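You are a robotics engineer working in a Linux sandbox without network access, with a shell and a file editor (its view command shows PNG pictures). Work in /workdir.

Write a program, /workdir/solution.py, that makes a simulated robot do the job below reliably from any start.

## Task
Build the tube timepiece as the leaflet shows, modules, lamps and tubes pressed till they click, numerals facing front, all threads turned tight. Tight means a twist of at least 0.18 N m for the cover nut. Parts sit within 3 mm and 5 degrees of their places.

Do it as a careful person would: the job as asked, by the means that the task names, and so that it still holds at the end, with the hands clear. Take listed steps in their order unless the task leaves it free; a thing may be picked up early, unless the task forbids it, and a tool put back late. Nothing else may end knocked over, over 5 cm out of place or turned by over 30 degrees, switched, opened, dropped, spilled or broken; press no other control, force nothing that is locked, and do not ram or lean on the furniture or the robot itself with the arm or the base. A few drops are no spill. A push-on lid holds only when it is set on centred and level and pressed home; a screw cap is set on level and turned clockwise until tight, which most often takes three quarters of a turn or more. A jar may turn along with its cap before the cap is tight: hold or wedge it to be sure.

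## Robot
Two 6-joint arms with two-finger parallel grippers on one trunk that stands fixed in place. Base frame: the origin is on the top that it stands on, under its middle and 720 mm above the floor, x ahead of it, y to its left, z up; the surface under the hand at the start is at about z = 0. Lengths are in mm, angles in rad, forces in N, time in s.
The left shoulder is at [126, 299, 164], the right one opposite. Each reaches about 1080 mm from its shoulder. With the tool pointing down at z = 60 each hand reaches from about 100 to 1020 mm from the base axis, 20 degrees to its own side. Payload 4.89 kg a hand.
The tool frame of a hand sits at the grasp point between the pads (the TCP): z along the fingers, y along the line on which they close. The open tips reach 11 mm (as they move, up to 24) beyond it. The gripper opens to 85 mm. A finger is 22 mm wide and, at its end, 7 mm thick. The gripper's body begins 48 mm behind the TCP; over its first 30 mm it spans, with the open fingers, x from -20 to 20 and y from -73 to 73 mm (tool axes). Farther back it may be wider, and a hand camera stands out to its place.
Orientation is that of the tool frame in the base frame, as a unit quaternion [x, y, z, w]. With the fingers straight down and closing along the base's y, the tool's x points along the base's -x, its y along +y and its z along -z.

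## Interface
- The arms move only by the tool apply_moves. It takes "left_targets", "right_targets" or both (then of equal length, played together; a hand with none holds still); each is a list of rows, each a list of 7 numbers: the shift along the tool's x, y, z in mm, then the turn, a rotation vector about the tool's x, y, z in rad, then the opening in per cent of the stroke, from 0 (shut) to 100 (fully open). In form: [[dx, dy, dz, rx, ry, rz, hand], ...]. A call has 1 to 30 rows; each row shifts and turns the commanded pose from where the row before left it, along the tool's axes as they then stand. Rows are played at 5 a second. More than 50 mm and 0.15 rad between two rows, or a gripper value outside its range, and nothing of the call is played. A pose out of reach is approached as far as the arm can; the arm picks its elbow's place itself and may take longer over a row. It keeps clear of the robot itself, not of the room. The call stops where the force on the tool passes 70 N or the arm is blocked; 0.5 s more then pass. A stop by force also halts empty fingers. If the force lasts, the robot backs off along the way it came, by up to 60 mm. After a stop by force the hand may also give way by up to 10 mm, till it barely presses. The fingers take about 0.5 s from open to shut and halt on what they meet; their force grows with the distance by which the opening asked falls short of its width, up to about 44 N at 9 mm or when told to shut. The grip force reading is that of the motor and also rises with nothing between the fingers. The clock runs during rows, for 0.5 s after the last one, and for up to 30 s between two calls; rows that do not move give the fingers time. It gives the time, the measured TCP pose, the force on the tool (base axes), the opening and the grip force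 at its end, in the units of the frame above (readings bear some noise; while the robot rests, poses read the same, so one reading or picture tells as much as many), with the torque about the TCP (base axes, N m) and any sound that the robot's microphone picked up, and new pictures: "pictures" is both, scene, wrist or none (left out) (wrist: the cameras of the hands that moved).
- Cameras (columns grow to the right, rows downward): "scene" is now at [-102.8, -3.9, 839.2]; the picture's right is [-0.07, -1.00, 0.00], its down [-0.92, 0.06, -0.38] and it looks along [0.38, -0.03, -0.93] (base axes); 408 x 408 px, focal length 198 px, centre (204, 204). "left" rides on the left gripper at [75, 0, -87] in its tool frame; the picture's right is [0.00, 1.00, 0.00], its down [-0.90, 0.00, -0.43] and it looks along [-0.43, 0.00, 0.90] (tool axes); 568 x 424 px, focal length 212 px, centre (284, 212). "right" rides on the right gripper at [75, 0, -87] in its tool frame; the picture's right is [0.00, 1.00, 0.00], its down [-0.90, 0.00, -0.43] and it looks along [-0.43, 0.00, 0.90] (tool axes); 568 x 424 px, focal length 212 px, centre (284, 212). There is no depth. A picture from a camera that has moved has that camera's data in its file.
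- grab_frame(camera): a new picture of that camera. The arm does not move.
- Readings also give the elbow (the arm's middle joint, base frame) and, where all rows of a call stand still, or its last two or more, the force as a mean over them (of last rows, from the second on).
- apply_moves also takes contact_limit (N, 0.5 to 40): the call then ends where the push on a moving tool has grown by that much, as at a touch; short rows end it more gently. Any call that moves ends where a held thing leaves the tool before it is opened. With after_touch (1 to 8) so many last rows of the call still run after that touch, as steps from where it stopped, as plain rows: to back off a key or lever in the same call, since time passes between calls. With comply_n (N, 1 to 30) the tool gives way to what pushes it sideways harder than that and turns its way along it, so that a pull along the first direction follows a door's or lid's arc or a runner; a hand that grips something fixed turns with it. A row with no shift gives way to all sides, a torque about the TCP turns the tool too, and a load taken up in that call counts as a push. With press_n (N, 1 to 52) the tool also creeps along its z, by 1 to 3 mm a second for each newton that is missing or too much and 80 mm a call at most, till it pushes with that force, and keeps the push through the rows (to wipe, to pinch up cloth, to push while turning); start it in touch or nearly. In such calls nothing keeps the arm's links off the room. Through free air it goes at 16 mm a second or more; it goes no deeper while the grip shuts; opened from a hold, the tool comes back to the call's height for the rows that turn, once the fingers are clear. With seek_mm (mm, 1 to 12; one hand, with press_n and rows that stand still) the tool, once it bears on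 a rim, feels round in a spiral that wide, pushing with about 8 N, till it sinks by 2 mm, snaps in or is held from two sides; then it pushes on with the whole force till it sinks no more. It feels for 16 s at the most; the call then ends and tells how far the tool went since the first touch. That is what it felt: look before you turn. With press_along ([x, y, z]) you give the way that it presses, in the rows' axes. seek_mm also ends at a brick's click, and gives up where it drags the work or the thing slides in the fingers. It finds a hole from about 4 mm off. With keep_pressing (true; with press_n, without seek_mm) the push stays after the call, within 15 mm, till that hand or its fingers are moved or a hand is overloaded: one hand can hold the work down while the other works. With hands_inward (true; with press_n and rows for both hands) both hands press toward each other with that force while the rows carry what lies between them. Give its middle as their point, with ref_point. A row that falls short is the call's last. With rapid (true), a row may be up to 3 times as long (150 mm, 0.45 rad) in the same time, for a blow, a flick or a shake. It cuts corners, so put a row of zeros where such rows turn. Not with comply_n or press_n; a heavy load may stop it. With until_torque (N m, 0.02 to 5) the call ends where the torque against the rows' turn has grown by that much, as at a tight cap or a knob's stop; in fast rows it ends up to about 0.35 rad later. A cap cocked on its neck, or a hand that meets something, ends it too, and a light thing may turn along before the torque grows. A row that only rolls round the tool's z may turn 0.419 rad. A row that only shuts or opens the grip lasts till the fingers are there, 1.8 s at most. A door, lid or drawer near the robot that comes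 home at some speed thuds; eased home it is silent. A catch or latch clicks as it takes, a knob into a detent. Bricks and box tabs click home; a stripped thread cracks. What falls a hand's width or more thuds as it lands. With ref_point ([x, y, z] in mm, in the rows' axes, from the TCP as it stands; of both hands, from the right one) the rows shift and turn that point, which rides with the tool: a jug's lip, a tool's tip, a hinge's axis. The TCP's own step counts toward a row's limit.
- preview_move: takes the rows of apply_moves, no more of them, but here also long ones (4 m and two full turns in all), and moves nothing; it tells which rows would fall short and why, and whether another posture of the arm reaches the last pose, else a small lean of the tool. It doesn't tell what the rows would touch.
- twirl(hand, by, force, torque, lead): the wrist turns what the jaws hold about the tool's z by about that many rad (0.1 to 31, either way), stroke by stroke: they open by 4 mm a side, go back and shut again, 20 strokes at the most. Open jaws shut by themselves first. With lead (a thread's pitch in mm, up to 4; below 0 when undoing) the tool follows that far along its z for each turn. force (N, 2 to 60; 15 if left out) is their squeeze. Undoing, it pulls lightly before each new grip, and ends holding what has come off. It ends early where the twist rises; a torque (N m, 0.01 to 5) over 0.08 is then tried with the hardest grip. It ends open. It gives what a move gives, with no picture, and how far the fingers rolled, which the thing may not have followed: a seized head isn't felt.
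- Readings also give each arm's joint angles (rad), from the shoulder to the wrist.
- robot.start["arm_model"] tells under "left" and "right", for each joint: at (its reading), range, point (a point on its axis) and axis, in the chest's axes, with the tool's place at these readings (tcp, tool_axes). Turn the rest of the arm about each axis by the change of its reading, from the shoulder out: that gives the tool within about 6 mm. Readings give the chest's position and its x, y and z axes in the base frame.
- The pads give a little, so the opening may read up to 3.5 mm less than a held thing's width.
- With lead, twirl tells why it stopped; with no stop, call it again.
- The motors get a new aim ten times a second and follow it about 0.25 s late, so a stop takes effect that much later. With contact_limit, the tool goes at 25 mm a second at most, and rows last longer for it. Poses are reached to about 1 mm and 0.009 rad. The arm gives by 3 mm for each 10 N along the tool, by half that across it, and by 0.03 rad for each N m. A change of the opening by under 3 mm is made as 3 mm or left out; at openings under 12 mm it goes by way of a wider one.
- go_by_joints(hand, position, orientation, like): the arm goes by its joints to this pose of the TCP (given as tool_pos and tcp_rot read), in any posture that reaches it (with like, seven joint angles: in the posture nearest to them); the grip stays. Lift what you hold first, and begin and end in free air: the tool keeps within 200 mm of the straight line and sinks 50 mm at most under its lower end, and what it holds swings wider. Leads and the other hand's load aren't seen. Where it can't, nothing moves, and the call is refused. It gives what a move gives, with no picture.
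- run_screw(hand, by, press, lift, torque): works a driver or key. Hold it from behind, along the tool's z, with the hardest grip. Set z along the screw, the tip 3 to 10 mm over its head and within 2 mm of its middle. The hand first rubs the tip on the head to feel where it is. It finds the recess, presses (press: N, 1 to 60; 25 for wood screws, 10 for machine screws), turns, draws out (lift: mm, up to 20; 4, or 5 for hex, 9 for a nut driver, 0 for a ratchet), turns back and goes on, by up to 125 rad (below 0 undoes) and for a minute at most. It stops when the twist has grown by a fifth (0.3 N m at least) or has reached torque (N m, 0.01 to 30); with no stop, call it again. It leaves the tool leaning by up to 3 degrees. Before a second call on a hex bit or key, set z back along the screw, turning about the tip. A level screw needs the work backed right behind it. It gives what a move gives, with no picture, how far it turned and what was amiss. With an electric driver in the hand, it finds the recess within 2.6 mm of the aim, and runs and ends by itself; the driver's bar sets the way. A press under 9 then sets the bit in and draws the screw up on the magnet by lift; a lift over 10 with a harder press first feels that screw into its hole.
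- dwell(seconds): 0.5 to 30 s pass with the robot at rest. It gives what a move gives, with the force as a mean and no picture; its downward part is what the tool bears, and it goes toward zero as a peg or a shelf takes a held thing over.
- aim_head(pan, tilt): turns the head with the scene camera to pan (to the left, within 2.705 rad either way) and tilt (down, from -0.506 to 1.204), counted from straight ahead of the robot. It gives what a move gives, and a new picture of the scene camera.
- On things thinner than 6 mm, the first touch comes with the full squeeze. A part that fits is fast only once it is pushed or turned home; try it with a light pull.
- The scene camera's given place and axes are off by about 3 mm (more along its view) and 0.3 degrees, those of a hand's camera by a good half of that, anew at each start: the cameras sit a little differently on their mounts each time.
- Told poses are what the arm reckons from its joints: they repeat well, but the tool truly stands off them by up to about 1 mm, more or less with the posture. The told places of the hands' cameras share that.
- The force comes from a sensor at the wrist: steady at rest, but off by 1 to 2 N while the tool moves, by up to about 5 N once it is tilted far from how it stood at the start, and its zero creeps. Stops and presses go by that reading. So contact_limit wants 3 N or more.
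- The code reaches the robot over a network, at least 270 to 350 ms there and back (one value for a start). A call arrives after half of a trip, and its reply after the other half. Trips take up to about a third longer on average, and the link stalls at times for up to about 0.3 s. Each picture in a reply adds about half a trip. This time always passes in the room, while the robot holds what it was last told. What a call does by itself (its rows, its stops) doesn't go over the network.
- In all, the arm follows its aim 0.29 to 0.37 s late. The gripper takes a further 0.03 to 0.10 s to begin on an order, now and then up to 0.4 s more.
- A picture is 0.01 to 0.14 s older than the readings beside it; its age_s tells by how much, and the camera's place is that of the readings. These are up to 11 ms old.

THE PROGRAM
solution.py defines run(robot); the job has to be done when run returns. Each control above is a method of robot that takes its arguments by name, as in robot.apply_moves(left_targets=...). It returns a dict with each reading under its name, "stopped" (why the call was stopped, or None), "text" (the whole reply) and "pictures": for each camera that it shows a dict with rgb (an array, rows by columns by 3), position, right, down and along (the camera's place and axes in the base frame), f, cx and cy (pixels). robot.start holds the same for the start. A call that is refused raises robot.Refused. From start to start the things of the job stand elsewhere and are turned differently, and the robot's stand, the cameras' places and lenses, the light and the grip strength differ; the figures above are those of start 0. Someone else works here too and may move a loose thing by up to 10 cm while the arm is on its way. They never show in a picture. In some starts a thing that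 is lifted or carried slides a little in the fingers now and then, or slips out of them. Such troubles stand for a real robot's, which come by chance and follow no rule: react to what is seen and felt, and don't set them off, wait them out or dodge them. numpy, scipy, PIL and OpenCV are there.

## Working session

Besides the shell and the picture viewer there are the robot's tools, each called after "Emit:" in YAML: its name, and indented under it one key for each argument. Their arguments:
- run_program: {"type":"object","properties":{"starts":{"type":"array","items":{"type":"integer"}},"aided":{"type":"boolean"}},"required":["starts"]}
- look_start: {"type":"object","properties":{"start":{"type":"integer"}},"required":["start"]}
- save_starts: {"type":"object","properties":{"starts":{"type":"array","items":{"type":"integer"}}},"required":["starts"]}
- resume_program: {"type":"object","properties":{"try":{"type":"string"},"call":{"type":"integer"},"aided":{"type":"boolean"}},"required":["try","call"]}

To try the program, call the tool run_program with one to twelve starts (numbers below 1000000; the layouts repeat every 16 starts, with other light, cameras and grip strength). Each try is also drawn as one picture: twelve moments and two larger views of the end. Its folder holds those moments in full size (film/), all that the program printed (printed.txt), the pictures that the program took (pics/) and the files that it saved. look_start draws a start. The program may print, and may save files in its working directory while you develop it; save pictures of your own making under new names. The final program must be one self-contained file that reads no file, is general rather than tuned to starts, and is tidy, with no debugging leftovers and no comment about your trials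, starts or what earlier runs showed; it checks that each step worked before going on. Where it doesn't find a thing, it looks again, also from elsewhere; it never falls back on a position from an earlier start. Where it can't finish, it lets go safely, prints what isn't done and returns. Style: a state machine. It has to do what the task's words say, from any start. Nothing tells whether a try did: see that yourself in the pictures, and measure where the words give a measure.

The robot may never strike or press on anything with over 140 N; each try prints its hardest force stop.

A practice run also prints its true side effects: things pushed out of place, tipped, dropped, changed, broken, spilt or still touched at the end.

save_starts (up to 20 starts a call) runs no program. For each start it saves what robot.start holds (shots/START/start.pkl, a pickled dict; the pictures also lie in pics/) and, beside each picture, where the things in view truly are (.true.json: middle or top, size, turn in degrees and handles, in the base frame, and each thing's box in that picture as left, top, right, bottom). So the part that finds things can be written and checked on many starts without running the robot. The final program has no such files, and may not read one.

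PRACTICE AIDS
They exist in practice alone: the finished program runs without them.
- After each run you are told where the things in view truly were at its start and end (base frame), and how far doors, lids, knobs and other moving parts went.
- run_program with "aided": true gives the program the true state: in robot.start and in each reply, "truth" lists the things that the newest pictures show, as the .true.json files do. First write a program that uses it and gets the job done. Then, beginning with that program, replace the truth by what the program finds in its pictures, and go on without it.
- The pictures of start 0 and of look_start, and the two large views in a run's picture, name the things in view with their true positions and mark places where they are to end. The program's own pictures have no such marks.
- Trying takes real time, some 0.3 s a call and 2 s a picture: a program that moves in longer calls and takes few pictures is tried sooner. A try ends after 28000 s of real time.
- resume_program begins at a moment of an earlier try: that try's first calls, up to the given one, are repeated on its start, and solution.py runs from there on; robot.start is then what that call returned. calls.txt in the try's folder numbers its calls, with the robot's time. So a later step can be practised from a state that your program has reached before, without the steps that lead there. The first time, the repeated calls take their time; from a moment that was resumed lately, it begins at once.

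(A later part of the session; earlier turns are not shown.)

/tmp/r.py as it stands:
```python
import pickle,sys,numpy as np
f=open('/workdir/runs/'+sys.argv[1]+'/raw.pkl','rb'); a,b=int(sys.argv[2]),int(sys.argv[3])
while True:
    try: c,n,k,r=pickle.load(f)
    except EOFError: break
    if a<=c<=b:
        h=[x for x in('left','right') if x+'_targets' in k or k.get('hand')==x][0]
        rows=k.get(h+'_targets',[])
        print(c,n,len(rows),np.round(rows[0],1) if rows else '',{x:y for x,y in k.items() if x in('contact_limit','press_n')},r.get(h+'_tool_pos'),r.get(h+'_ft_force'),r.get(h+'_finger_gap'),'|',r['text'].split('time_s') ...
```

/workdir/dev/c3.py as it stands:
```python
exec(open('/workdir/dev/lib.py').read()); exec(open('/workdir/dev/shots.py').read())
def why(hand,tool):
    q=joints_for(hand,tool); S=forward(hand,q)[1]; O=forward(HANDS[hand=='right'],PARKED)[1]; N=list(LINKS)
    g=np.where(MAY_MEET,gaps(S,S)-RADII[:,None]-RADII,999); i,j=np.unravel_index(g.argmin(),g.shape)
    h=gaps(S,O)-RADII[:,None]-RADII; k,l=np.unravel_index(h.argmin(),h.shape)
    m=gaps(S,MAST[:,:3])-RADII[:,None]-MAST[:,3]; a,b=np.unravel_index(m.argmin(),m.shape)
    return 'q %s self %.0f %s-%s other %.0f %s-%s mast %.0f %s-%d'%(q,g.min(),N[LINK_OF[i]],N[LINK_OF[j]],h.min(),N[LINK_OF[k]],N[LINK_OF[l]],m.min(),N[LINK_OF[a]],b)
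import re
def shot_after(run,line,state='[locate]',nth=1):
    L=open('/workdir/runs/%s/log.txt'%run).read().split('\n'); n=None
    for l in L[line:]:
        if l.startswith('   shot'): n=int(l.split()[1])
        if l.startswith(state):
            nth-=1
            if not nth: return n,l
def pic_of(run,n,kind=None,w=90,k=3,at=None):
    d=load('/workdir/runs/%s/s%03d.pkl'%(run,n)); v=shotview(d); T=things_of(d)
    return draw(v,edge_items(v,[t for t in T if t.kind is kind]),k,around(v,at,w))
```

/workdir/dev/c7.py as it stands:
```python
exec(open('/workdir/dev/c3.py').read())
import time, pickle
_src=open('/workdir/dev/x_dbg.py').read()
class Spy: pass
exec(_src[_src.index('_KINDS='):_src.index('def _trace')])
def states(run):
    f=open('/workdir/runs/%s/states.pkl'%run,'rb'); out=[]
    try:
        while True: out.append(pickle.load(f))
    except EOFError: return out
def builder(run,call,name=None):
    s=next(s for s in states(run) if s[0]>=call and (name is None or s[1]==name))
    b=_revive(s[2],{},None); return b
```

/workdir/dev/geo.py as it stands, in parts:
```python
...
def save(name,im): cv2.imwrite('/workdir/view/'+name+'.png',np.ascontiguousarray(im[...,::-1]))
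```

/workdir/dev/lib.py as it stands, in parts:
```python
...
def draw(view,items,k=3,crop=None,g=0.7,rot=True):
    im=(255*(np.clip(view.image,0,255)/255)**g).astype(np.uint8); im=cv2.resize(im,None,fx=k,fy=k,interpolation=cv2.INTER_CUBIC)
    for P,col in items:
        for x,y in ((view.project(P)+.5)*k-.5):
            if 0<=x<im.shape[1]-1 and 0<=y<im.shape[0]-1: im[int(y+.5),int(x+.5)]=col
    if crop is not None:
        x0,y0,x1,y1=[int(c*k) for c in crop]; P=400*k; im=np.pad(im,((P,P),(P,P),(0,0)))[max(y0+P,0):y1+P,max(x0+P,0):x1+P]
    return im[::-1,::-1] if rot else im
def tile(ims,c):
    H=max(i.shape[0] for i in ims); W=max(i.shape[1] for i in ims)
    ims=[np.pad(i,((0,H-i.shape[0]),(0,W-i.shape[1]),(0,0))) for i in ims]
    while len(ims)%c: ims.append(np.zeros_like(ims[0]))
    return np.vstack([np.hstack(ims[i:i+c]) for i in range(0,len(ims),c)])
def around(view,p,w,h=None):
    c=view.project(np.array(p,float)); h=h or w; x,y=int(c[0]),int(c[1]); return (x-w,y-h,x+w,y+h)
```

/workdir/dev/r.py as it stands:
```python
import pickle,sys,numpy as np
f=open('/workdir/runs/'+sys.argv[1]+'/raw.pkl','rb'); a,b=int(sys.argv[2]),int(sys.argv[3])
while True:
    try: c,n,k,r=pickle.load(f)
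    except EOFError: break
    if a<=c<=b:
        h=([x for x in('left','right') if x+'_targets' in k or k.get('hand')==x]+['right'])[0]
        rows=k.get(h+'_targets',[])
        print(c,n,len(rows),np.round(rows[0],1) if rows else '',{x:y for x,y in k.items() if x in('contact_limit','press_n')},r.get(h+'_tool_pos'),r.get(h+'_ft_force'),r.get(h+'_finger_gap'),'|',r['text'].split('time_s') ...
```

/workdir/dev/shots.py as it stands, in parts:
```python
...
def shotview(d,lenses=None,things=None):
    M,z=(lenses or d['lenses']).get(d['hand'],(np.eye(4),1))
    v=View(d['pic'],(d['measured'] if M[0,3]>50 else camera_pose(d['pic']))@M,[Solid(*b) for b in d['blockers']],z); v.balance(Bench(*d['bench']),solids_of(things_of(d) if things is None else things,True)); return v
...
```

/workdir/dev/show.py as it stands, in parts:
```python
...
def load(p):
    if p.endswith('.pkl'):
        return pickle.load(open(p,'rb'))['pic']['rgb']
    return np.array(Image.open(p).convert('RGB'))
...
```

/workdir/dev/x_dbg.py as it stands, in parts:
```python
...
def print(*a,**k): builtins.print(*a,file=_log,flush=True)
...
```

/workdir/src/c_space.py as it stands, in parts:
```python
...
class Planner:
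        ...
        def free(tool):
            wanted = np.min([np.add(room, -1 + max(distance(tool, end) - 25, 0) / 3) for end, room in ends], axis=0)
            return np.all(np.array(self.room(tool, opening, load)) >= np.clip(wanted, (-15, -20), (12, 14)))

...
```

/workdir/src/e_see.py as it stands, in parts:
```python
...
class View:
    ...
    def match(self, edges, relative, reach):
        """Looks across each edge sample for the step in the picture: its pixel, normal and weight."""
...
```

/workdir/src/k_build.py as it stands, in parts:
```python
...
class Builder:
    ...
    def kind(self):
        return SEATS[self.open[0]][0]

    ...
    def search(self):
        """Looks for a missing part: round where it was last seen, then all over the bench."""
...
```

```bash
cd /workdir && python3 dev/r.py 064_start144 100 124 100 | cut -c1-220; cat > dev/t26.py <<'E'
exec(open('/workdir/dev/c7.py').read())
run='064_start144'; ims=[]
for n in (15,18,19,20):
    d=load('/workdir/runs/%s/s%03d.pkl'%(run,n)); v=shotview(d)
    ims.append(draw(v,[],4,around(v,np.array([250,135,35.]),70,55)))
save('m144',tile(ims,2))
E
python3 dev/t26.py
```

```text
100 apply_moves 5 [ 0.  0. -0. -0.  0. -0.  0.] {'press_n': 17} [246.9, 132.2, 68.3] [-1.8, -5.1, 15.6] 33.1 | 
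101 apply_moves 5 [-0.2 -1.1  0.  -0.   0.  -0.   0. ] {'press_n': 18} [246.7, 132.0, 67.9] [0.4, -3.7, 17.4] 33.1 | 
102 apply_moves 5 [-0.5 -0.6  0.1 -0.   0.  -0.   0. ] {'press_n': 25} [246.9, 131.7, 67.5] [-2.8, -3.0, 24.0] 33.1 | 
103 apply_moves 5 [ 0.1 -0.8 -0.1 -0.   0.  -0.   0. ] {'press_n': 32} [246.5, 131.5, 67.1] [-1.3, -4.6, 30.9] 33.1 | 
104 apply_moves 5 [-0.3 -0.9  0.  -0.   0.  -0.   0. ] {'press_n': 39} [246.4, 131.0, 66.6] [-2.2, -5.7, 39.9] 33.1 | 
105 apply_moves 5 [-0.2 -1.2  0.  -0.   0.  -0.   0. ] {'press_n': 46} [246.3, 130.8, 66.3] [-3.3, -4.7, 46.0] 33.1 | 
106 apply_moves 2 [ -2.2   3.7 -15.9  -0.    0.   -0.    0. ] {} [246.8, 131.6, 67.5] [-0.7, -0.4, 11.2] 33.1 | 
107 apply_moves 2 [-0.2  1.  -1.1 -0.   0.  -0.   0. ] {} [246.8, 131.8, 67.7] [-1.0, -2.6, 9.3] 33.1 | 
108 apply_moves 1 [ 0.   0.   0.  -0.   0.  -0.  42.4] {} [246.8, 131.8, 67.7] [0.4, 0.7, -0.5] 36.1 | 
109 apply_moves 5 [ 0.   0.   0.  -0.   0.  -0.  42.4] {'press_n': 10} [247.3, 133.0, 66.4] [-1.2, 0.5, 10.5] 36.8 | 
110 apply_moves 5 [ 0.3 -0.  -0.1 -0.   0.  -0.  42.4] {'press_n': 20} [247.1, 133.4, 66.4] [-0.6, -4.6, 20.9] 34.5 | 
111 apply_moves 5 [-0.4 -0.8  0.  -0.   0.  -0.  42.4] {'press_n': 30} [246.1, 131.7, 65.6] [-4.8, -8.7, 31.4] 38.4 | 
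112 apply_moves 5 [-0.1 -2.  -0.  -0.   0.  -0.  42.4] {'press_n': 40} [245.9, 131.8, 65.2] [-2.1, -7.9, 40.8] 38.4 | 
113 apply_moves 5 [-0.5 -1.6  0.  -0.   0.  -0.  42.4] {'press_n': 50} [246.0, 131.6, 64.8] [-3.6, -5.9, 51.2] 38.4 | 
114 apply_moves 2 [ -2.1   4.6 -17.7  -0.    0.   -0.   42.4] {} [246.3, 132.7, 66.0] [1.2, -1.6, 12.8] 38.9 | 
115 apply_moves 2 [ 0.1  1.1 -1.2 -0.   0.  -0.  42.4] {} [246.5, 132.9, 66.1] [-1.0, -3.0, 11.4] 38.9 | 
116 apply_moves 2 [-0.1  0.3 -0.1 -0.   0.  -0.  42.4] {} [246.6, 133.1, 66.1] [-1.3, -3.3, 11.4] 38.9 | 
117 apply_moves 1 [ 0.   0.   0.  -0.   0.  -0.  42.4] {'contact_limit': 4.0} [246.6, 133.2, 66.1] [-1.3, -2.9, 11.2] 38.9 | 
118 apply_moves 1 [ 0.   0.   0.  -0.   0.  -0.  49.4] {} [246.6, 133.1, 66.2] [0.1, 1.1, -0.4] 41.6 | 
119 apply_moves 2 [ -5.3  -0.3 -27.   -0.    0.   -0.   49.4] {} [244.4, 131.3, 116.3] [0.0, 0.7, -0.4] 41.6 | 
120 apply_moves 2 [ 0.   0.  -0.  -0.   0.  -0.  49.4] {} [244.4, 131.3, 116.2] [0.2, 0.5, -0.5] 41.6 | 
121 go_by_joints 0  {} [245.4, 131.6, 120.7] [0.4, 0.4, -0.6] 41.6 | 
122 go_by_joints 0  {} [245.3, 131.6, 120.5] [0.2, 0.5, -0.7] 41.6 | 
123 preview_move 4 [  5.4 -22.3 -10.4   0.    0.1   0.1  49.4] {} None None None | every row is in reach
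124 apply_moves 4 [  5.4 -22.3 -10.4   0.    0.1   0.1  49.4] {} [188.0, 86.0, 146.0] [0.2, 0.5, -0.2] 41.6 | 
```

View /workdir/view/m144.png

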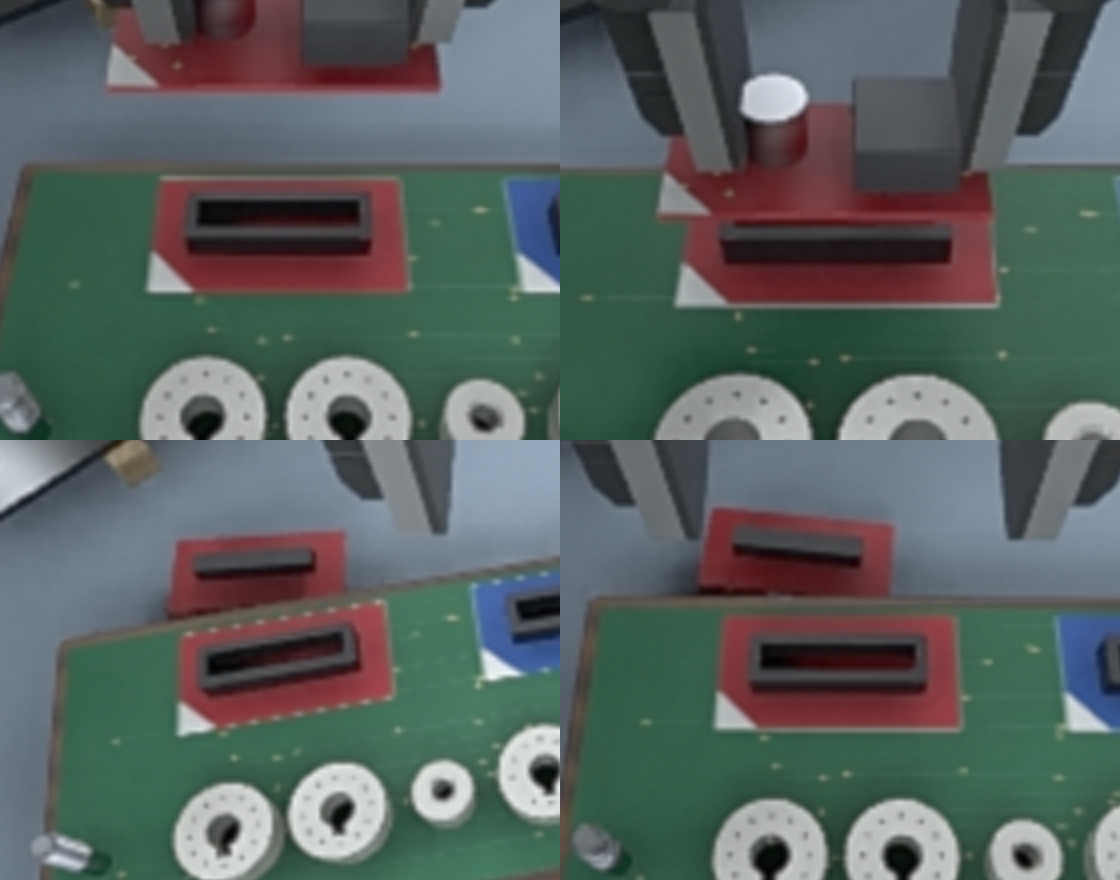

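```bash
cd /workdir && cat > dev/t27.py <<'E'
import re,glob,sys,collections
rows=[]
for f in sorted(sum([glob.glob('/workdir/runs/%s_*/log.txt'%p) for p in sys.argv[1:]],[])):
    L=open(f).read().split('\n'); kind=None; lean=None
    for i,l in enumerate(L):
        if l.startswith('[locate]'): kind=l.split()[7] if len(l.split())>7 else None
        if l.startswith('[plan') and 'lean' in l: lean=re.search(r'lean \d+/(\d+)',l)[1]
        m=re.match(r'\s+peck (\d+) touch ([-\d.]+) height ([-\d.]+) \[(.*?)\]',l)
        if m and kind in('supply','controller','timekeeper'):
            seq=[]; out='repeck'
            for k in L[i+1:i+16]:
                p=re.match(r'\s+(press|board) (\d+) height ([-\d.]+) .*(\[.*\])$',k)
                if p: seq.append('%s%s:%s'%(p[1][0],p[2],p[3])); out='click' if 'snap' in p[4] else 'FAIL'
                elif not k.strip().startswith('!'): break
            rows.append((float(m[2]),float(m[3]),kind[:4],lean,out,f.split('/')[3],m[1],' '.join(m[4].split()),' '.join(seq)))
print(len(rows),collections.Counter((r[0]>3.5,r[4]) for r in rows))
for r in sorted(rows,key=lambda r:r[1]):
    if r[0]>3.5: print(*r)
E
python3 dev/t27.py 061 062 063 064 | cut -c1-170
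```

```text
138 Counter({(True, 'click'): 132, (True, 'repeck'): 5, (True, 'FAIL'): 1})
4.3 -0.7 time 1 click 063_start137 0 -3. -3.5 13.4 p18:-0.8
5.6 -0.7 time 0 click 063_start139 0 -0.8 -1.9 16.3 p18:-0.8
6.3 -0.3 time 0 click 064_start148 0 -2.3 -1.5 18. p18:-0.2
6.6 -0.0 supp 0 click 064_start155 0 -3. -0.6 18.4 p18:-0.0
5.7 0.2 supp 0 click 061_start6 0 -3. -0.8 19.6 p18:0.0
5.9 0.3 time 0 click 062_start12 0 1. 1.4 13. p18:0.3
6.4 0.3 time 0 click 063_start133 0 0.8 0.2 13.9 p18:0.3
5.5 0.3 supp 0 click 064_start142 0 -3.9 -2.3 10.1 p18:-0.5
5.4 0.3 cont 0 click 064_start146 0 -1.5 -5. 13.4 p18:0.2
5.9 0.4 cont 0 click 062_start12 0 -1. -2.3 10.3 p18:0.4
5.5 0.4 supp 0 click 064_start147 0 -1.6 -2.5 12.2 p18:0.3
5.5 0.4 cont 0 click 064_start147 0 -1.1 -2.1 11.5 p18:-0.0
6.6 0.5 time 0 click 061_start11 0 0.1 -3.8 24.3 p18:0.5
5.8 0.5 time 0 click 063_start140 0 -2.1 -1.7 10.4 p18:0.2
6.5 0.5 time 0 click 064_start144 0 -3. -1.8 19.1 p18:0.5
6.7 0.5 time 6 click 064_start154 0 -2. 1.5 15.5 p18:-0.2
5.9 0.6 cont 0 click 061_start12 0 -0.3 -3. 11.4 p18:0.2
5.8 0.7 cont 0 click 063_start129 0 -2. -3.1 10.5 p18:0.2
6.6 0.7 time 0 click 064_start147 0 -1.2 -0.2 17.6 p18:0.5
6.4 0.7 supp 0 click 064_start148 0 0.8 -2. 17.3 p18:0.6
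6.5 0.9 supp 0 click 062_start12 0 0.7 -2.3 20.9 p18:0.9
6.2 1.2 cont 0 click 062_start3 0 -1.9 -4. 11.2 p18:0.4
7.3 1.5 time 0 click 062_start5 0 -0.1 -1.1 15.4 p18:0.6
5.9 1.7 cont 0 click 061_start6 0 -2.8 -3.2 11.1 p18:0.5
5.9 1.7 cont 0 click 062_start6 0 -1.3 -2.7 11.1 p18:0.4
6.5 2.0 cont 0 click 061_start3 0 -1.6 -3.3 11.9 p18:0.5
5.5 2.0 cont 7 click 063_start131 0 -4.4 -1.7 23.2 p18:2.0 p25:1.9 p32:-0.6
5.0 2.4 time 1 click 061_start10 0 -7. 0. 17.7 p18:-0.4
5.4 2.5 time 1 click 063_start132 0 -2. -0.8 15.1 p18:1.9 p25:-1.1
5.2 2.6 cont 2 click 061_start2 0 -2.6 -4.3 24.2 p18:2.5 p25:-0.5
6.5 2.7 time 0 click 061_start5 0 -0.6 -2. 21.8 p18:2.7 p25:2.7 p32:-0.3
6.0 2.8 supp 1 click 062_start2 0 -1.8 -6.1 15.5 p18:2.7 p25:-0.1
4.5 2.8 time 0 click 063_start131 0 -2.1 -4.3 15.1 p18:2.7 p25:-1.1
6.4 2.9 supp 0 click 064_start141 0 -3.3 -3.2 23.9 p18:2.8 p25:2.8 p32:2.6 p39:-0.6
5.8 3.0 time 0 click 063_start129 0 -2.6 -4.5 16.3 p18:0.4
5.4 3.0 time 7 click 063_start136 0 -2.4 -5.6 18. p18:3.0 p25:-0.9
6.6 3.0 cont 0 click 064_start143 0 -2.8 -3.7 13.4 p18:0.4
5.9 3.1 time 0 click 061_start3 0 -2.9 -5.5 17.4 p18:-0.0
6.0 3.1 cont 0 click 062_start9 0 -2.5 -2.7 17.7 p18:0.1
5.8 3.1 supp 0 click 064_start146 0 -1.3 -6.3 16.7 p18:3.1 p25:0.1
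5.7 3.2 time 0 click 061_start1 0 -2.3 -5. 16.8 p18:3.1 p25:-0.2
5.4 3.2 cont 1 click 061_start7 0 -2.6 -4. 15.7 p18:3.2 p25:3.0 p32:-0.8
6.4 3.2 supp 0 click 063_start140 0 -2.8 -4.9 14.8 p18:0.3
6.0 3.2 cont 0 click 063_start140 0 -3.1 -5. 15.6 p18:3.1 p25:0.3
5.5 3.3 supp 6 click 061_start10 0 -1.6 -0.6 15.1 p18:3.1 p25:-0.5
6.9 3.3 cont 0 click 061_start11 0 -2.4 -3.9 23.3 p18:3.4 p25:3.3 p32:3.1 p39:-0.9
5.9 3.3 supp 0 click 062_start5 0 -1. -4.3 15.1 p18:3.2 p25:3.1 p32:-0.3
6.1 3.3 cont 0 click 063_start134 0 -2.5 -1.1 16.1 p18:3.1 p25:-0.2
6.5 3.3 cont 12 click 064_start154 0 -0.7 -2.7 23. p18:3.3 p25:3.1 p32:-0.1 p39:-0.7 p46:-2.8
6.0 3.4 time 0 click 063_start130 0 -1.6 -4.5 17.1 p18:3.3 p25:0.1
5.9 3.4 supp 0 click 063_start134 0 -2.2 -5.1 18.6 p18:3.4 p25:-0.0
6.7 3.4 supp 0 click 063_start139 0 -2.9 -4. 25.2 p18:3.3 p25:3.2 p32:-0.4
5.2 3.5 time 0 click 061_start9 0 -1.9 -2.8 16.5 p18:3.4 p25:2.1 p32:2.0 p39:-1.6
6.1 3.5 time 0 click 062_start3 0 -1.4 -5.7 15.3 p18:0.6
5.9 3.5 time 0 click 063_start138 0 -1.1 1.4 15.5 p18:3.4 p25:0.0
5.0 3.5 supp 1 click 064_start143 0 -2.3 -4.8 17. p18:3.4 p25:-0.7
6.3 3.5 supp 6 click 064_start154 0 -1.4 -5.5 16.5 p18:3.4 p25:-0.6
6.4 3.6 supp 6 click 061_start1 0 -3.4 -3.3 15.8 p18:3.6 p25:0.1
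6.1 3.6 supp 6 click 061_start106 0 -1.6 -5.8 16.8 p18:3.6 p25:0.3
5.9 3.6 time 0 click 062_start6 0 -3.3 -4.2 17.9 p18:2.1 p25:-0.2
5.9 3.6 cont 0 click 064_start144 0 0.9 -3.8 15.3 p18:3.6 p25:-0.3
6.2 3.6 time 0 click 064_start145 0 -1.5 -4.2 17.1 p18:3.5 p25:0.3
6.1 3.7 supp 0 click 061_start7 0 -2. -3.9 15.3 p18:3.7 p25:0.1
6.3 3.7 supp 6 click 062_start1 0 -3.3 -3.5 15.7 p18:3.7 p25:0.0
5.6 3.7 cont 0 click 063_start135 0 -1.9 -3.8 15.6 p18:3.6 p25:0.2
6.5 3.7 time 0 click 063_start135 0 -4. -3.4 18.7 p18:3.7 p25:0.2
6.4 3.7 cont 0 click 063_start139 0 -0.8 -5.5 16.8 p18:3.7 p25:0.1
6.2 3.8 cont 0 click 061_start9 0 -1.5 -2.7 15.3 p18:0.6
6.0 3.8 supp 0 click 062_start6 0 -3.3 -5.3 17.1 p18:3.7 p25:0.2
7.2 3.8 time 0 click 063_start134 0 -3.8 -2.2 21.3 p18:3.7 p25:3.7 p32:0.4
6.5 3.9 supp 0 click 061_start12 0 -1.8 -5.2 17.9 p18:3.9 p25:0.8
6.1 3.9 time 0 click 061_start12 0 -2.3 -3.7 17. p18:3.8 p25:3.6 p32:-0.1
6.7 3.9 supp 0 click 061_start5 0 -1.3 -4.8 16.2 p18:3.9 p25:1.1
5.4 3.9 time 0 click 061_start7 0 -3.2 -1.2 15.4 p18:3.9 p25:-0.9
6.2 3.9 supp 6 click 062_start26 0 -1.4 -4.7 17.5 p18:3.8 p25:3.6 p32:-0.5
6.4 3.9 supp 0 click 063_start133 0 -1.8 -4.3 16.5 p18:3.7 p25:0.2
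6.4 4.0 cont 0 click 061_start1 0 -2.3 -0.5 13.8 p18:4.0 p25:3.8 p32:0.1
6.2 4.0 supp 0 click 061_start3 0 -2.6 -5. 17.3 p18:4.0 p25:-0.3
6.6 4.0 time 0 click 062_start1 0 -2.5 -5.1 16.9 p18:3.9 p25:0.4
6.1 4.0 cont 12 click 062_start26 0 -1.5 -4.9 17.2 p18:3.9 p25:0.1
6.2 4.0 supp 0 click 062_start3 0 -2.9 -4.4 17.3 p18:3.9 p25:0.4
7.5 4.0 supp 0 click 063_start132 0 -0.2 -3.2 26.3 p18:3.9 p25:3.9 p32:3.3 p39:-0.4
6.6 4.0 cont 0 click 064_start152 0 -1.6 -4.1 16.2 p18:0.4
6.2 4.0 supp 0 click 064_start156 0 -2.1 -4.6 16.4 p18:3.9 p25:0.6
6.1 4.0 cont 0 click 064_start156 0 -2.9 -5. 16.8 p18:3.9 p25:0.4
6.1 4.1 cont 0 click 062_start1 0 0.5 -4.7 17.2 p18:4.0 p25:3.5 p32:0.0
6.4 4.1 supp 0 click 063_start130 0 -0.9 -6.2 17.6 p18:4.0 p25:0.4
6.0 4.1 cont 0 click 064_start141 0 -2.5 -4.6 16. p18:4.1 p25:-0.0
7.2 4.1 time 0 click 064_start141 0 -3.1 -3.7 22. p18:4.1 p25:4.0 p32:3.9 p39:0.1
6.6 4.2 cont 0 click 061_start5 0 -2.3 -4. 15.6 p18:4.1 p25:0.1
6.6 4.2 supp 0 click 063_start131 0 -3.4 -4. 16.8 p18:4.2 p25:-0.0
5.2 4.2 supp 4 click 064_start152 0 -0.4 -4.9 24.8 p18:4.2 p25:4.2 p32:-1.7
6.6 4.2 time 0 click 064_start155 0 -1.7 -4. 16.3 p18:4.1 p25:0.5
6.5 4.3 time 0 click 061_start106 0 -4.6 1.2 16.1 p18:3.7 p25:0.2
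6.1 4.3 time 1 click 061_start2 0 -2.3 -5.1 16.4 p18:4.2 p25:-0.3
5.7 4.3 supp 7 click 064_start144 0 -2.2 -5.6 16.9 p18:4.2 p25:0.3
6.1 4.3 cont 0 click 064_start148 0 -1.2 -4.2 17. p18:3.7 p25:-0.3
6.3 4.3 time 8 click 064_start152 0 -2.3 -4. 15.8 p18:4.3 p25:0.3
7.4 4.4 supp 0 click 063_start137 0 -1.9 -2.7 22.7 p18:4.4 p25:4.3 p32:0.1
6.6 4.4 cont 6 click 063_start138 0 -2.1 -5.7 16.7 p18:4.3 p25:0.2
8.1 4.4 cont 0 click 064_start142 0 -3.7 -3.7 16.3 p18:4.4 p25:0.5
6.6 4.5 cont 6 click 061_start10 0 -3.5 2.4 15.9 p18:4.5 p25:0.4
6.8 4.5 cont 0 click 063_start133 0 -2.4 -3.6 15.9 p18:4.5 p25:0.4
6.6 4.5 supp 12 FAIL 064_start144 0 -1.8 -5.1 15.6 p18:4.1 p25:3.8 p32:3.4 p39:3.0 p46:2.7 b10:2.6 b20:2.6 b30:1.8 b40:1.5 b50:1.2
7.0 4.6 supp 0 click 061_start2 0 -2.1 -4.8 15.3 p18:4.6 p25:0.9
6.3 4.6 time 0 click 062_start26 0 -0.6 0.4 16.2 p18:4.5 p25:0.2
6.3 4.6 supp 6 click 063_start129 0 -3.6 -3.8 18. p18:4.5 p25:0.3
6.8 4.6 supp 0 click 063_start135 0 -2.8 -4.9 15.3 p18:4.6 p25:3.2 p32:0.0
6.3 4.6 cont 0 click 063_start136 0 -3.1 -4.8 16.4 p18:4.6 p25:0.6
6.7 4.6 time 0 click 064_start143 0 -3.3 -2.7 15.9 p18:4.0 p25:0.7
7.1 4.7 cont 12 click 061_start26 0 -1.6 -3.7 16.3 p18:4.6 p25:0.8
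6.5 4.7 time 0 click 061_start6 0 -2.3 -0.8 15.2 p18:4.5 p25:0.9
7.9 4.7 cont 1 click 062_start2 2 -3. -4.2 23.9 p18:4.6 p25:3.9 p32:1.1
7.0 4.7 cont 0 click 062_start5 0 -2.6 -4.4 16. p18:4.7 p25:1.0
6.0 4.7 time 2 click 062_start9 0 -2. -0.2 16. p18:4.6 p25:2.4 p32:2.3 p39:-1.4
7.1 4.9 cont 0 click 063_start137 0 -3.7 -2.8 16.3 p18:4.7 p25:0.6
6.3 5.0 cont 6 click 061_start106 0 -0.4 -5.6 17.2 p18:5.0 p25:3.2 p32:2.7 p39:-1.9
6.5 5.0 time 0 click 061_start26 0 -3.4 0.8 17. p18:4.9 p25:0.5
6.4 5.0 time 0 click 064_start156 0 -2.5 -3.7 16.2 p18:5.0 p25:-0.1
7.0 5.1 supp 0 click 062_start9 0 -1.9 -3.8 15.7 p18:5.0 p25:-0.2
7.0 5.1 cont 0 click 064_start145 0 -2.2 -2.6 17.5 p18:5.0 p25:3.3 p32:-0.1
6.7 5.1 cont 0 click 064_start155 0 -2. -4.2 17.8 p18:5.1 p25:0.1
6.8 5.2 time 0 click 064_start146 0 -1.8 -5.2 17.4 p18:5.3 p25:0.6
7.0 5.3 supp 0 click 061_start11 0 -1.6 -4.4 16.5 p18:4.3 p25:0.3
6.6 5.3 cont 0 click 063_start132 0 1.4 -3.9 16.5 p18:5.1 p25:2.9 p32:-0.3
6.9 5.4 time 0 click 064_start142 0 -2.5 -3.1 16.5 p18:5.4 p25:3.3 p32:3.2 p39:0.0
7.4 5.4 supp 9 click 064_start145 3 0.1 -3.3 15.7 p18:5.1 p25:5.0 p32:4.2 p39:3.1 p46:2.9 b10:2.8 b20:2.9 b30:2.4 b40:1.9 b50:-1.5
6.7 5.5 cont 0 click 063_start130 0 -0.9 -5.1 16.6 p18:3.8 p25:0.2
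7.1 5.6 supp 0 click 061_start9 0 -3. -3.5 14.8 p18:5.5 p25:0.5
6.8 5.6 supp 6 click 063_start138 0 -1.3 -5.1 15.8 p18:5.5 p25:0.8
7.1 5.7 time 0 click 062_start2 0 -2.8 -4.6 16.2 p18:4.7 p25:2.6 p32:0.6
7.3 5.8 supp 4 click 063_start136 0 -3.3 -5.1 17. p18:5.8 p25:1.3
7.6 5.9 supp 6 click 061_start26 0 -0.9 -4.9 17.4 p18:4.9 p25:0.8
6.9 6.1 supp 9 repeck 064_start145 1 -1.8 -3.1 23.6 
6.4 6.2 cont 1 repeck 062_start2 0 -2.6 -4.8 15.9 
6.4 6.2 supp 9 repeck 064_start145 0 -1.6 -3.9 15.9 
6.5 6.4 supp 9 repeck 064_start145 2 -2.2 -3.8 15.8 
7.0 6.7 cont 1 repeck 062_start2 1 -1.8 -5.2 16. 
```

```bash
cd /workdir && cat runs/06[34]_*/log.txt | grep -o "\['[a-z ', ]*'\]$" | sort | uniq -c | sort -rn | head; python3 - <<'E'
import glob,re,numpy as np
fin=[];free=[];hs=[]
for f in glob.glob('/workdir/runs/06[34]_*/log.txt'):
    L=open(f).read().split('\n'); last=None; seq=[]
    for l in L:
        m=re.match(r'\s+twist ([-\d.]+) height ([-\d.]+)',l)
        if m: seq.append((float(m[1]),float(m[2])))
        m=re.match(r'\s+stroke \d+ height [-\d.]+ \[.*\] ([-\d.]+)',l)
        if m: free.append(float(m[1]))
        if l.startswith('[screw]'): fin.append(seq[-1][0]); hs.append(seq[-1][1]); seq=[]
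print(len(fin),'final twist',np.percentile(fin,[0,10,50,90,100]),'height',np.percentile(hs,[0,50,100]),'free',np.percentile(free,[0,5,50,95,100]))
E
```

```text
    531 ['snap']
      3 ['pop']
48 final twist [0.29  0.29  0.325 0.38  0.46 ] height [-0.4  0.5  2.4] free [-0.02  0.    0.03  0.05  0.07]
```

```bash
cd /workdir && grep -n -B3 -A7 "None \['pop'\]" runs/06[34]_*/log.txt | sed 's/runs.06._start//; s/.log.txt//' | cut -c1-130 | head -50
```

```text
138-526-      press 18 height 1.4 [-4.3  2.4 17.6] []
138-527-      ! apply_moves 846 None ['snap']
138-528-      press 25 height 0.4 [-3.2  0.7 25.8] ['snap']
138:529:      ! apply_moves 847 None ['pop']
138-530-      ! apply_moves 849 None ['snap']
138-531-[check] t 1774.0 call 851 cpu 0.0 
138-532-[locate] t 1774.0 call 851 cpu 0.0 tube [226.91 770.03   7.  ] y-115 t0 m0.00
138-533-   shot 112 left t 1786.3 [191. 791. 105.] yaw -30 lean 15
138-534-      mark 1.20 at -103
138-535-[read_tube] t 1786.3 call 856 cpu 0.6 tube [226.73 769.18   7.  ] y-103 t0 m0.00
138-536-[plan] t 1786.3 call 856 cpu 0.4 left seat 11 cost 18 lean 0/0 open 31
--
142-439-      ends [ 14.2 -11. ] []
142-440-      ! apply_moves 704 None ['snap']
142-441-      press 18 height -0.5 [-1.9 -4.1 18.5] ['snap']
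142:442:      ! apply_moves 705 None ['pop']
142-443-      ! apply_moves 707 None ['snap']
142-444-[check] t 1442.3 call 709 cpu 0.0 
142-445-[locate] t 1442.3 call 709 cpu 0.0 tube [335.22 363.19   7.  ] y-90 t0 m0.00
142-446-   shot 97 right t 1449.7 [294. 363. 105.] yaw 0 lean 15
142-447-      mark 1.50 at -80
142-448-[read_tube] t 1449.7 call 713 cpu 0.4 tube [336.25 362.84   7.  ] y-81 t0 m0.00
142-449-[plan] t 1449.7 call 713 cpu 0.2 right seat 13 cost 5 lean 0/0 open 31
--
152-536-      ends [14.3 -8.7] []
152-537-      ! apply_moves 862 None ['snap']
152-538-      press 18 height -0.2 [-2.8  3.7 17.2] ['snap']
152:539:      ! apply_moves 863 None ['pop']
152-540-      ! apply_moves 865 None ['snap']
152-541-[check] t 1770.6 call 867 cpu 0.0 
152-542-[stand_up] t 1780.4 call 870 cpu 0.3 
```

```bash
cd /workdir && cat > dev/r2.py <<'E'
import pickle,sys,numpy as np
from scipy.spatial.transform import Rotation as R
f=open('/workdir/runs/'+sys.argv[1]+'/raw.pkl','rb'); a,b=int(sys.argv[2]),int(sys.argv[3])
while True:
    try: c,n,k,r=pickle.load(f)
    except EOFError: break
    if a<=c<=b:
        h=([x for x in('left','right') if x+'_targets' in k or k.get('hand')==x]+['right'])[0]
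        rows=k.get(h+'_targets',[])
        if h+'_tcp_rot' not in r: continue
        M=R.from_quat(r[h+'_tcp_rot']).as_matrix()
        print(c,n[:5],len(rows),np.round(rows[0],2) if rows else '',k.get('press_n',''),r.get(h+'_tool_pos'),'yaw %.1f'%np.degrees(np.arctan2(M[1,1],M[0,1])),'z',np.degrees(M[:2,2]).round(1),r.get(h+'_ft_force'),r.get(h+'_torque'),r.get(h+'_finger_gap'),r['text'].split('heard:')[1][:8].strip() if 'heard:' in r['text'] else '')
E
python3 dev/r2.py 063_start138 844 850; python3 dev/r2.py 064_start142 703 708;python3 dev/r2.py 064_start152 861 866
```

```text
844 go_by 0   [166.5, 222.9, 92.4] yaw -66.3 z [ 0.6 -0.5] [-0.2, 0.4, 1.1] [-0.04, -0.02, 0.04] 17.1 
845 apply 5 [ 0.  0.  0.  0.  0. -0.  0.] 18 [167.0, 222.6, 92.0] yaw -66.3 z [ 0.3 -0.3] [-4.3, 2.4, 17.6] [0.1, 0.22, 0.03] 17.1 
846 apply 5 [-0.59 -0.79 -0.01  0.    0.   -0.    0.  ] 25 [166.6, 223.0, 91.0] yaw -66.3 z [ 0.4 -0.4] [-3.2, 0.7, 25.8] [0.1, 0.29, -0.04] 17.1 snap
ha
847 apply 2 [ 0.93  1.21 -9.01  0.    0.   -0.    0.  ]  [166.6, 223.0, 90.9] yaw -66.0 z [ 0.5 -0.4] [0.3, 0.1, 0.4] [0.01, 0.07, 0.04] 17.1 pop
har
848 apply 2 [-0.  -0.   0.1  0.   0.  -0.   0. ]  [166.6, 223.0, 90.9] yaw -66.0 z [ 0.5 -0.4] [0.3, 0.3, 0.1] [-0.03, 0.09, 0.03] 17.1 
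849 apply 1 [-0.    0.    0.    0.    0.   -0.   31.76]  [166.6, 223.0, 90.9] yaw -66.0 z [ 0.5 -0.4] [0.3, 0.3, 0.4] [-0.03, 0.07, 0.03] 26.7 snap
ha
850 apply 2 [ -0.12   0.12 -27.55   0.     0.    -0.    31.76]  [166.0, 222.7, 146.7] yaw -66.0 z [ 0.7 -0.3] [0.1, 0.4, 0.1] [-0.05, 0.03, 0.01] 26.7 
703 go_by 0   [138.7, 53.6, 92.6] yaw -152.3 z [0.1 0.1] [-0.2, 1.1, 0.2] [-0.18, -0.04, 0.0] 17.1 
704 apply 5 [ 0. -0.  0.  0.  0.  0.  0.] 18 [139.2, 53.6, 91.5] yaw -152.3 z [ 0. -0.] [-1.9, -4.1, 18.5] [-0.31, 0.11, 0.02] 17.1 snap
705 apply 2 [ 0.45 -0.22 -6.47  0.    0.    0.    0.  ]  [139.2, 53.5, 91.4] yaw -152.7 z [ 0. -0.] [-0.3, 1.2, -0.3] [-0.19, -0.06, -0.02] 17.1 pop
706 apply 2 [0.09 0.05 0.1  0.   0.   0.   0.  ]  [139.2, 53.5, 91.4] yaw -152.8 z [ 0. -0.] [0.1, 1.1, -0.3] [-0.17, 0.0, -0.02] 17.1 
707 apply 1 [-0.    0.    0.    0.    0.    0.   31.76]  [139.2, 53.5, 91.4] yaw -152.8 z [ 0. -0.] [0.2, 1.1, -0.1] [-0.17, 0.01, -0.01] 26.7 snap
708 apply 2 [  0.17   0.19 -27.3   -0.     0.    -0.    31.76]  [138.9, 53.1, 146.1] yaw -152.8 z [0.1 0.1] [-0.1, 0.9, -0.8] [-0.16, -0.04, -0.02] 26.7 
861 go_by 0   [146.3, 97.0, 92.0] yaw -0.5 z [ 0.1 -0.1] [-0.2, -1.4, -0.7] [0.2, -0.04, -0.04] 17.7 
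862 apply 5 [ 0.  0.  0. -0. -0. -0.  0.] 18 [146.3, 96.7, 90.8] yaw -0.6 z [ 0.1 -0.1] [-2.8, 3.7, 17.2] [0.28, 0.15, -0.1] 17.7 snap
863 apply 2 [-0.12  0.12 -6.02 -0.   -0.   -0.    0.  ]  [146.3, 96.7, 90.8] yaw -0.3 z [-0.  -0.2] [0.2, -1.2, -0.3] [0.16, 0.02, -0.01] 17.7 pop
864 apply 2 [ 0. -0.  0. -0. -0. -0.  0.]  [146.3, 96.7, 90.7] yaw -0.1 z [-0.  -0.2] [0.3, -1.0, -0.2] [0.14, 0.04, -0.02] 17.7 
865 apply 1 [ 0.   -0.    0.   -0.   -0.   -0.   31.76]  [146.3, 96.7, 90.7] yaw -0.1 z [-0.  -0.2] [0.2, -0.7, 0.0] [0.1, 0.01, -0.02] 27.1 snap
866 apply 2 [  0.05  -0.05 -27.6   -0.    -0.    -0.    31.76]  [145.7, 97.2, 145.7] yaw -0.1 z [ 0.1 -0.2] [-0.2, -1.0, -0.3] [0.12, -0.04, -0.02] 27.1 
```

```bash
cd /workdir && ls && cat mk.sh && wc -l src/* && ls runs 2>/dev/null | tail -3
```

```text
bak
dev
lg.sh
lg2.sh
mk.sh
pics
runs
shots
sm.sh
solution.py
src
start0
view
#!/bin/sh
# usage: mk.sh [experiment.py]  -> solution.py from the library parts and an experiment; alone, without the #D lines
cd /workdir
if [ $# = 0 ]; then cat src/[a-z]_*.py | grep -v '#D$' > solution.py; else cat src/[a-z]_*.py "$@" > solution.py; fi
python3 -c "import ast;ast.parse(open('solution.py').read())"
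    77 src/a_head.py
    85 src/b_arm.py
   221 src/c_space.py
   159 src/d_body.py
   274 src/e_see.py
   180 src/f_kit.py
   262 src/g_find.py
   194 src/h_grasp.py
   137 src/i_chart.py
   188 src/j_cell.py
   687 src/k_build.py
  2464 total
064_start154
064_start155
064_start156
```

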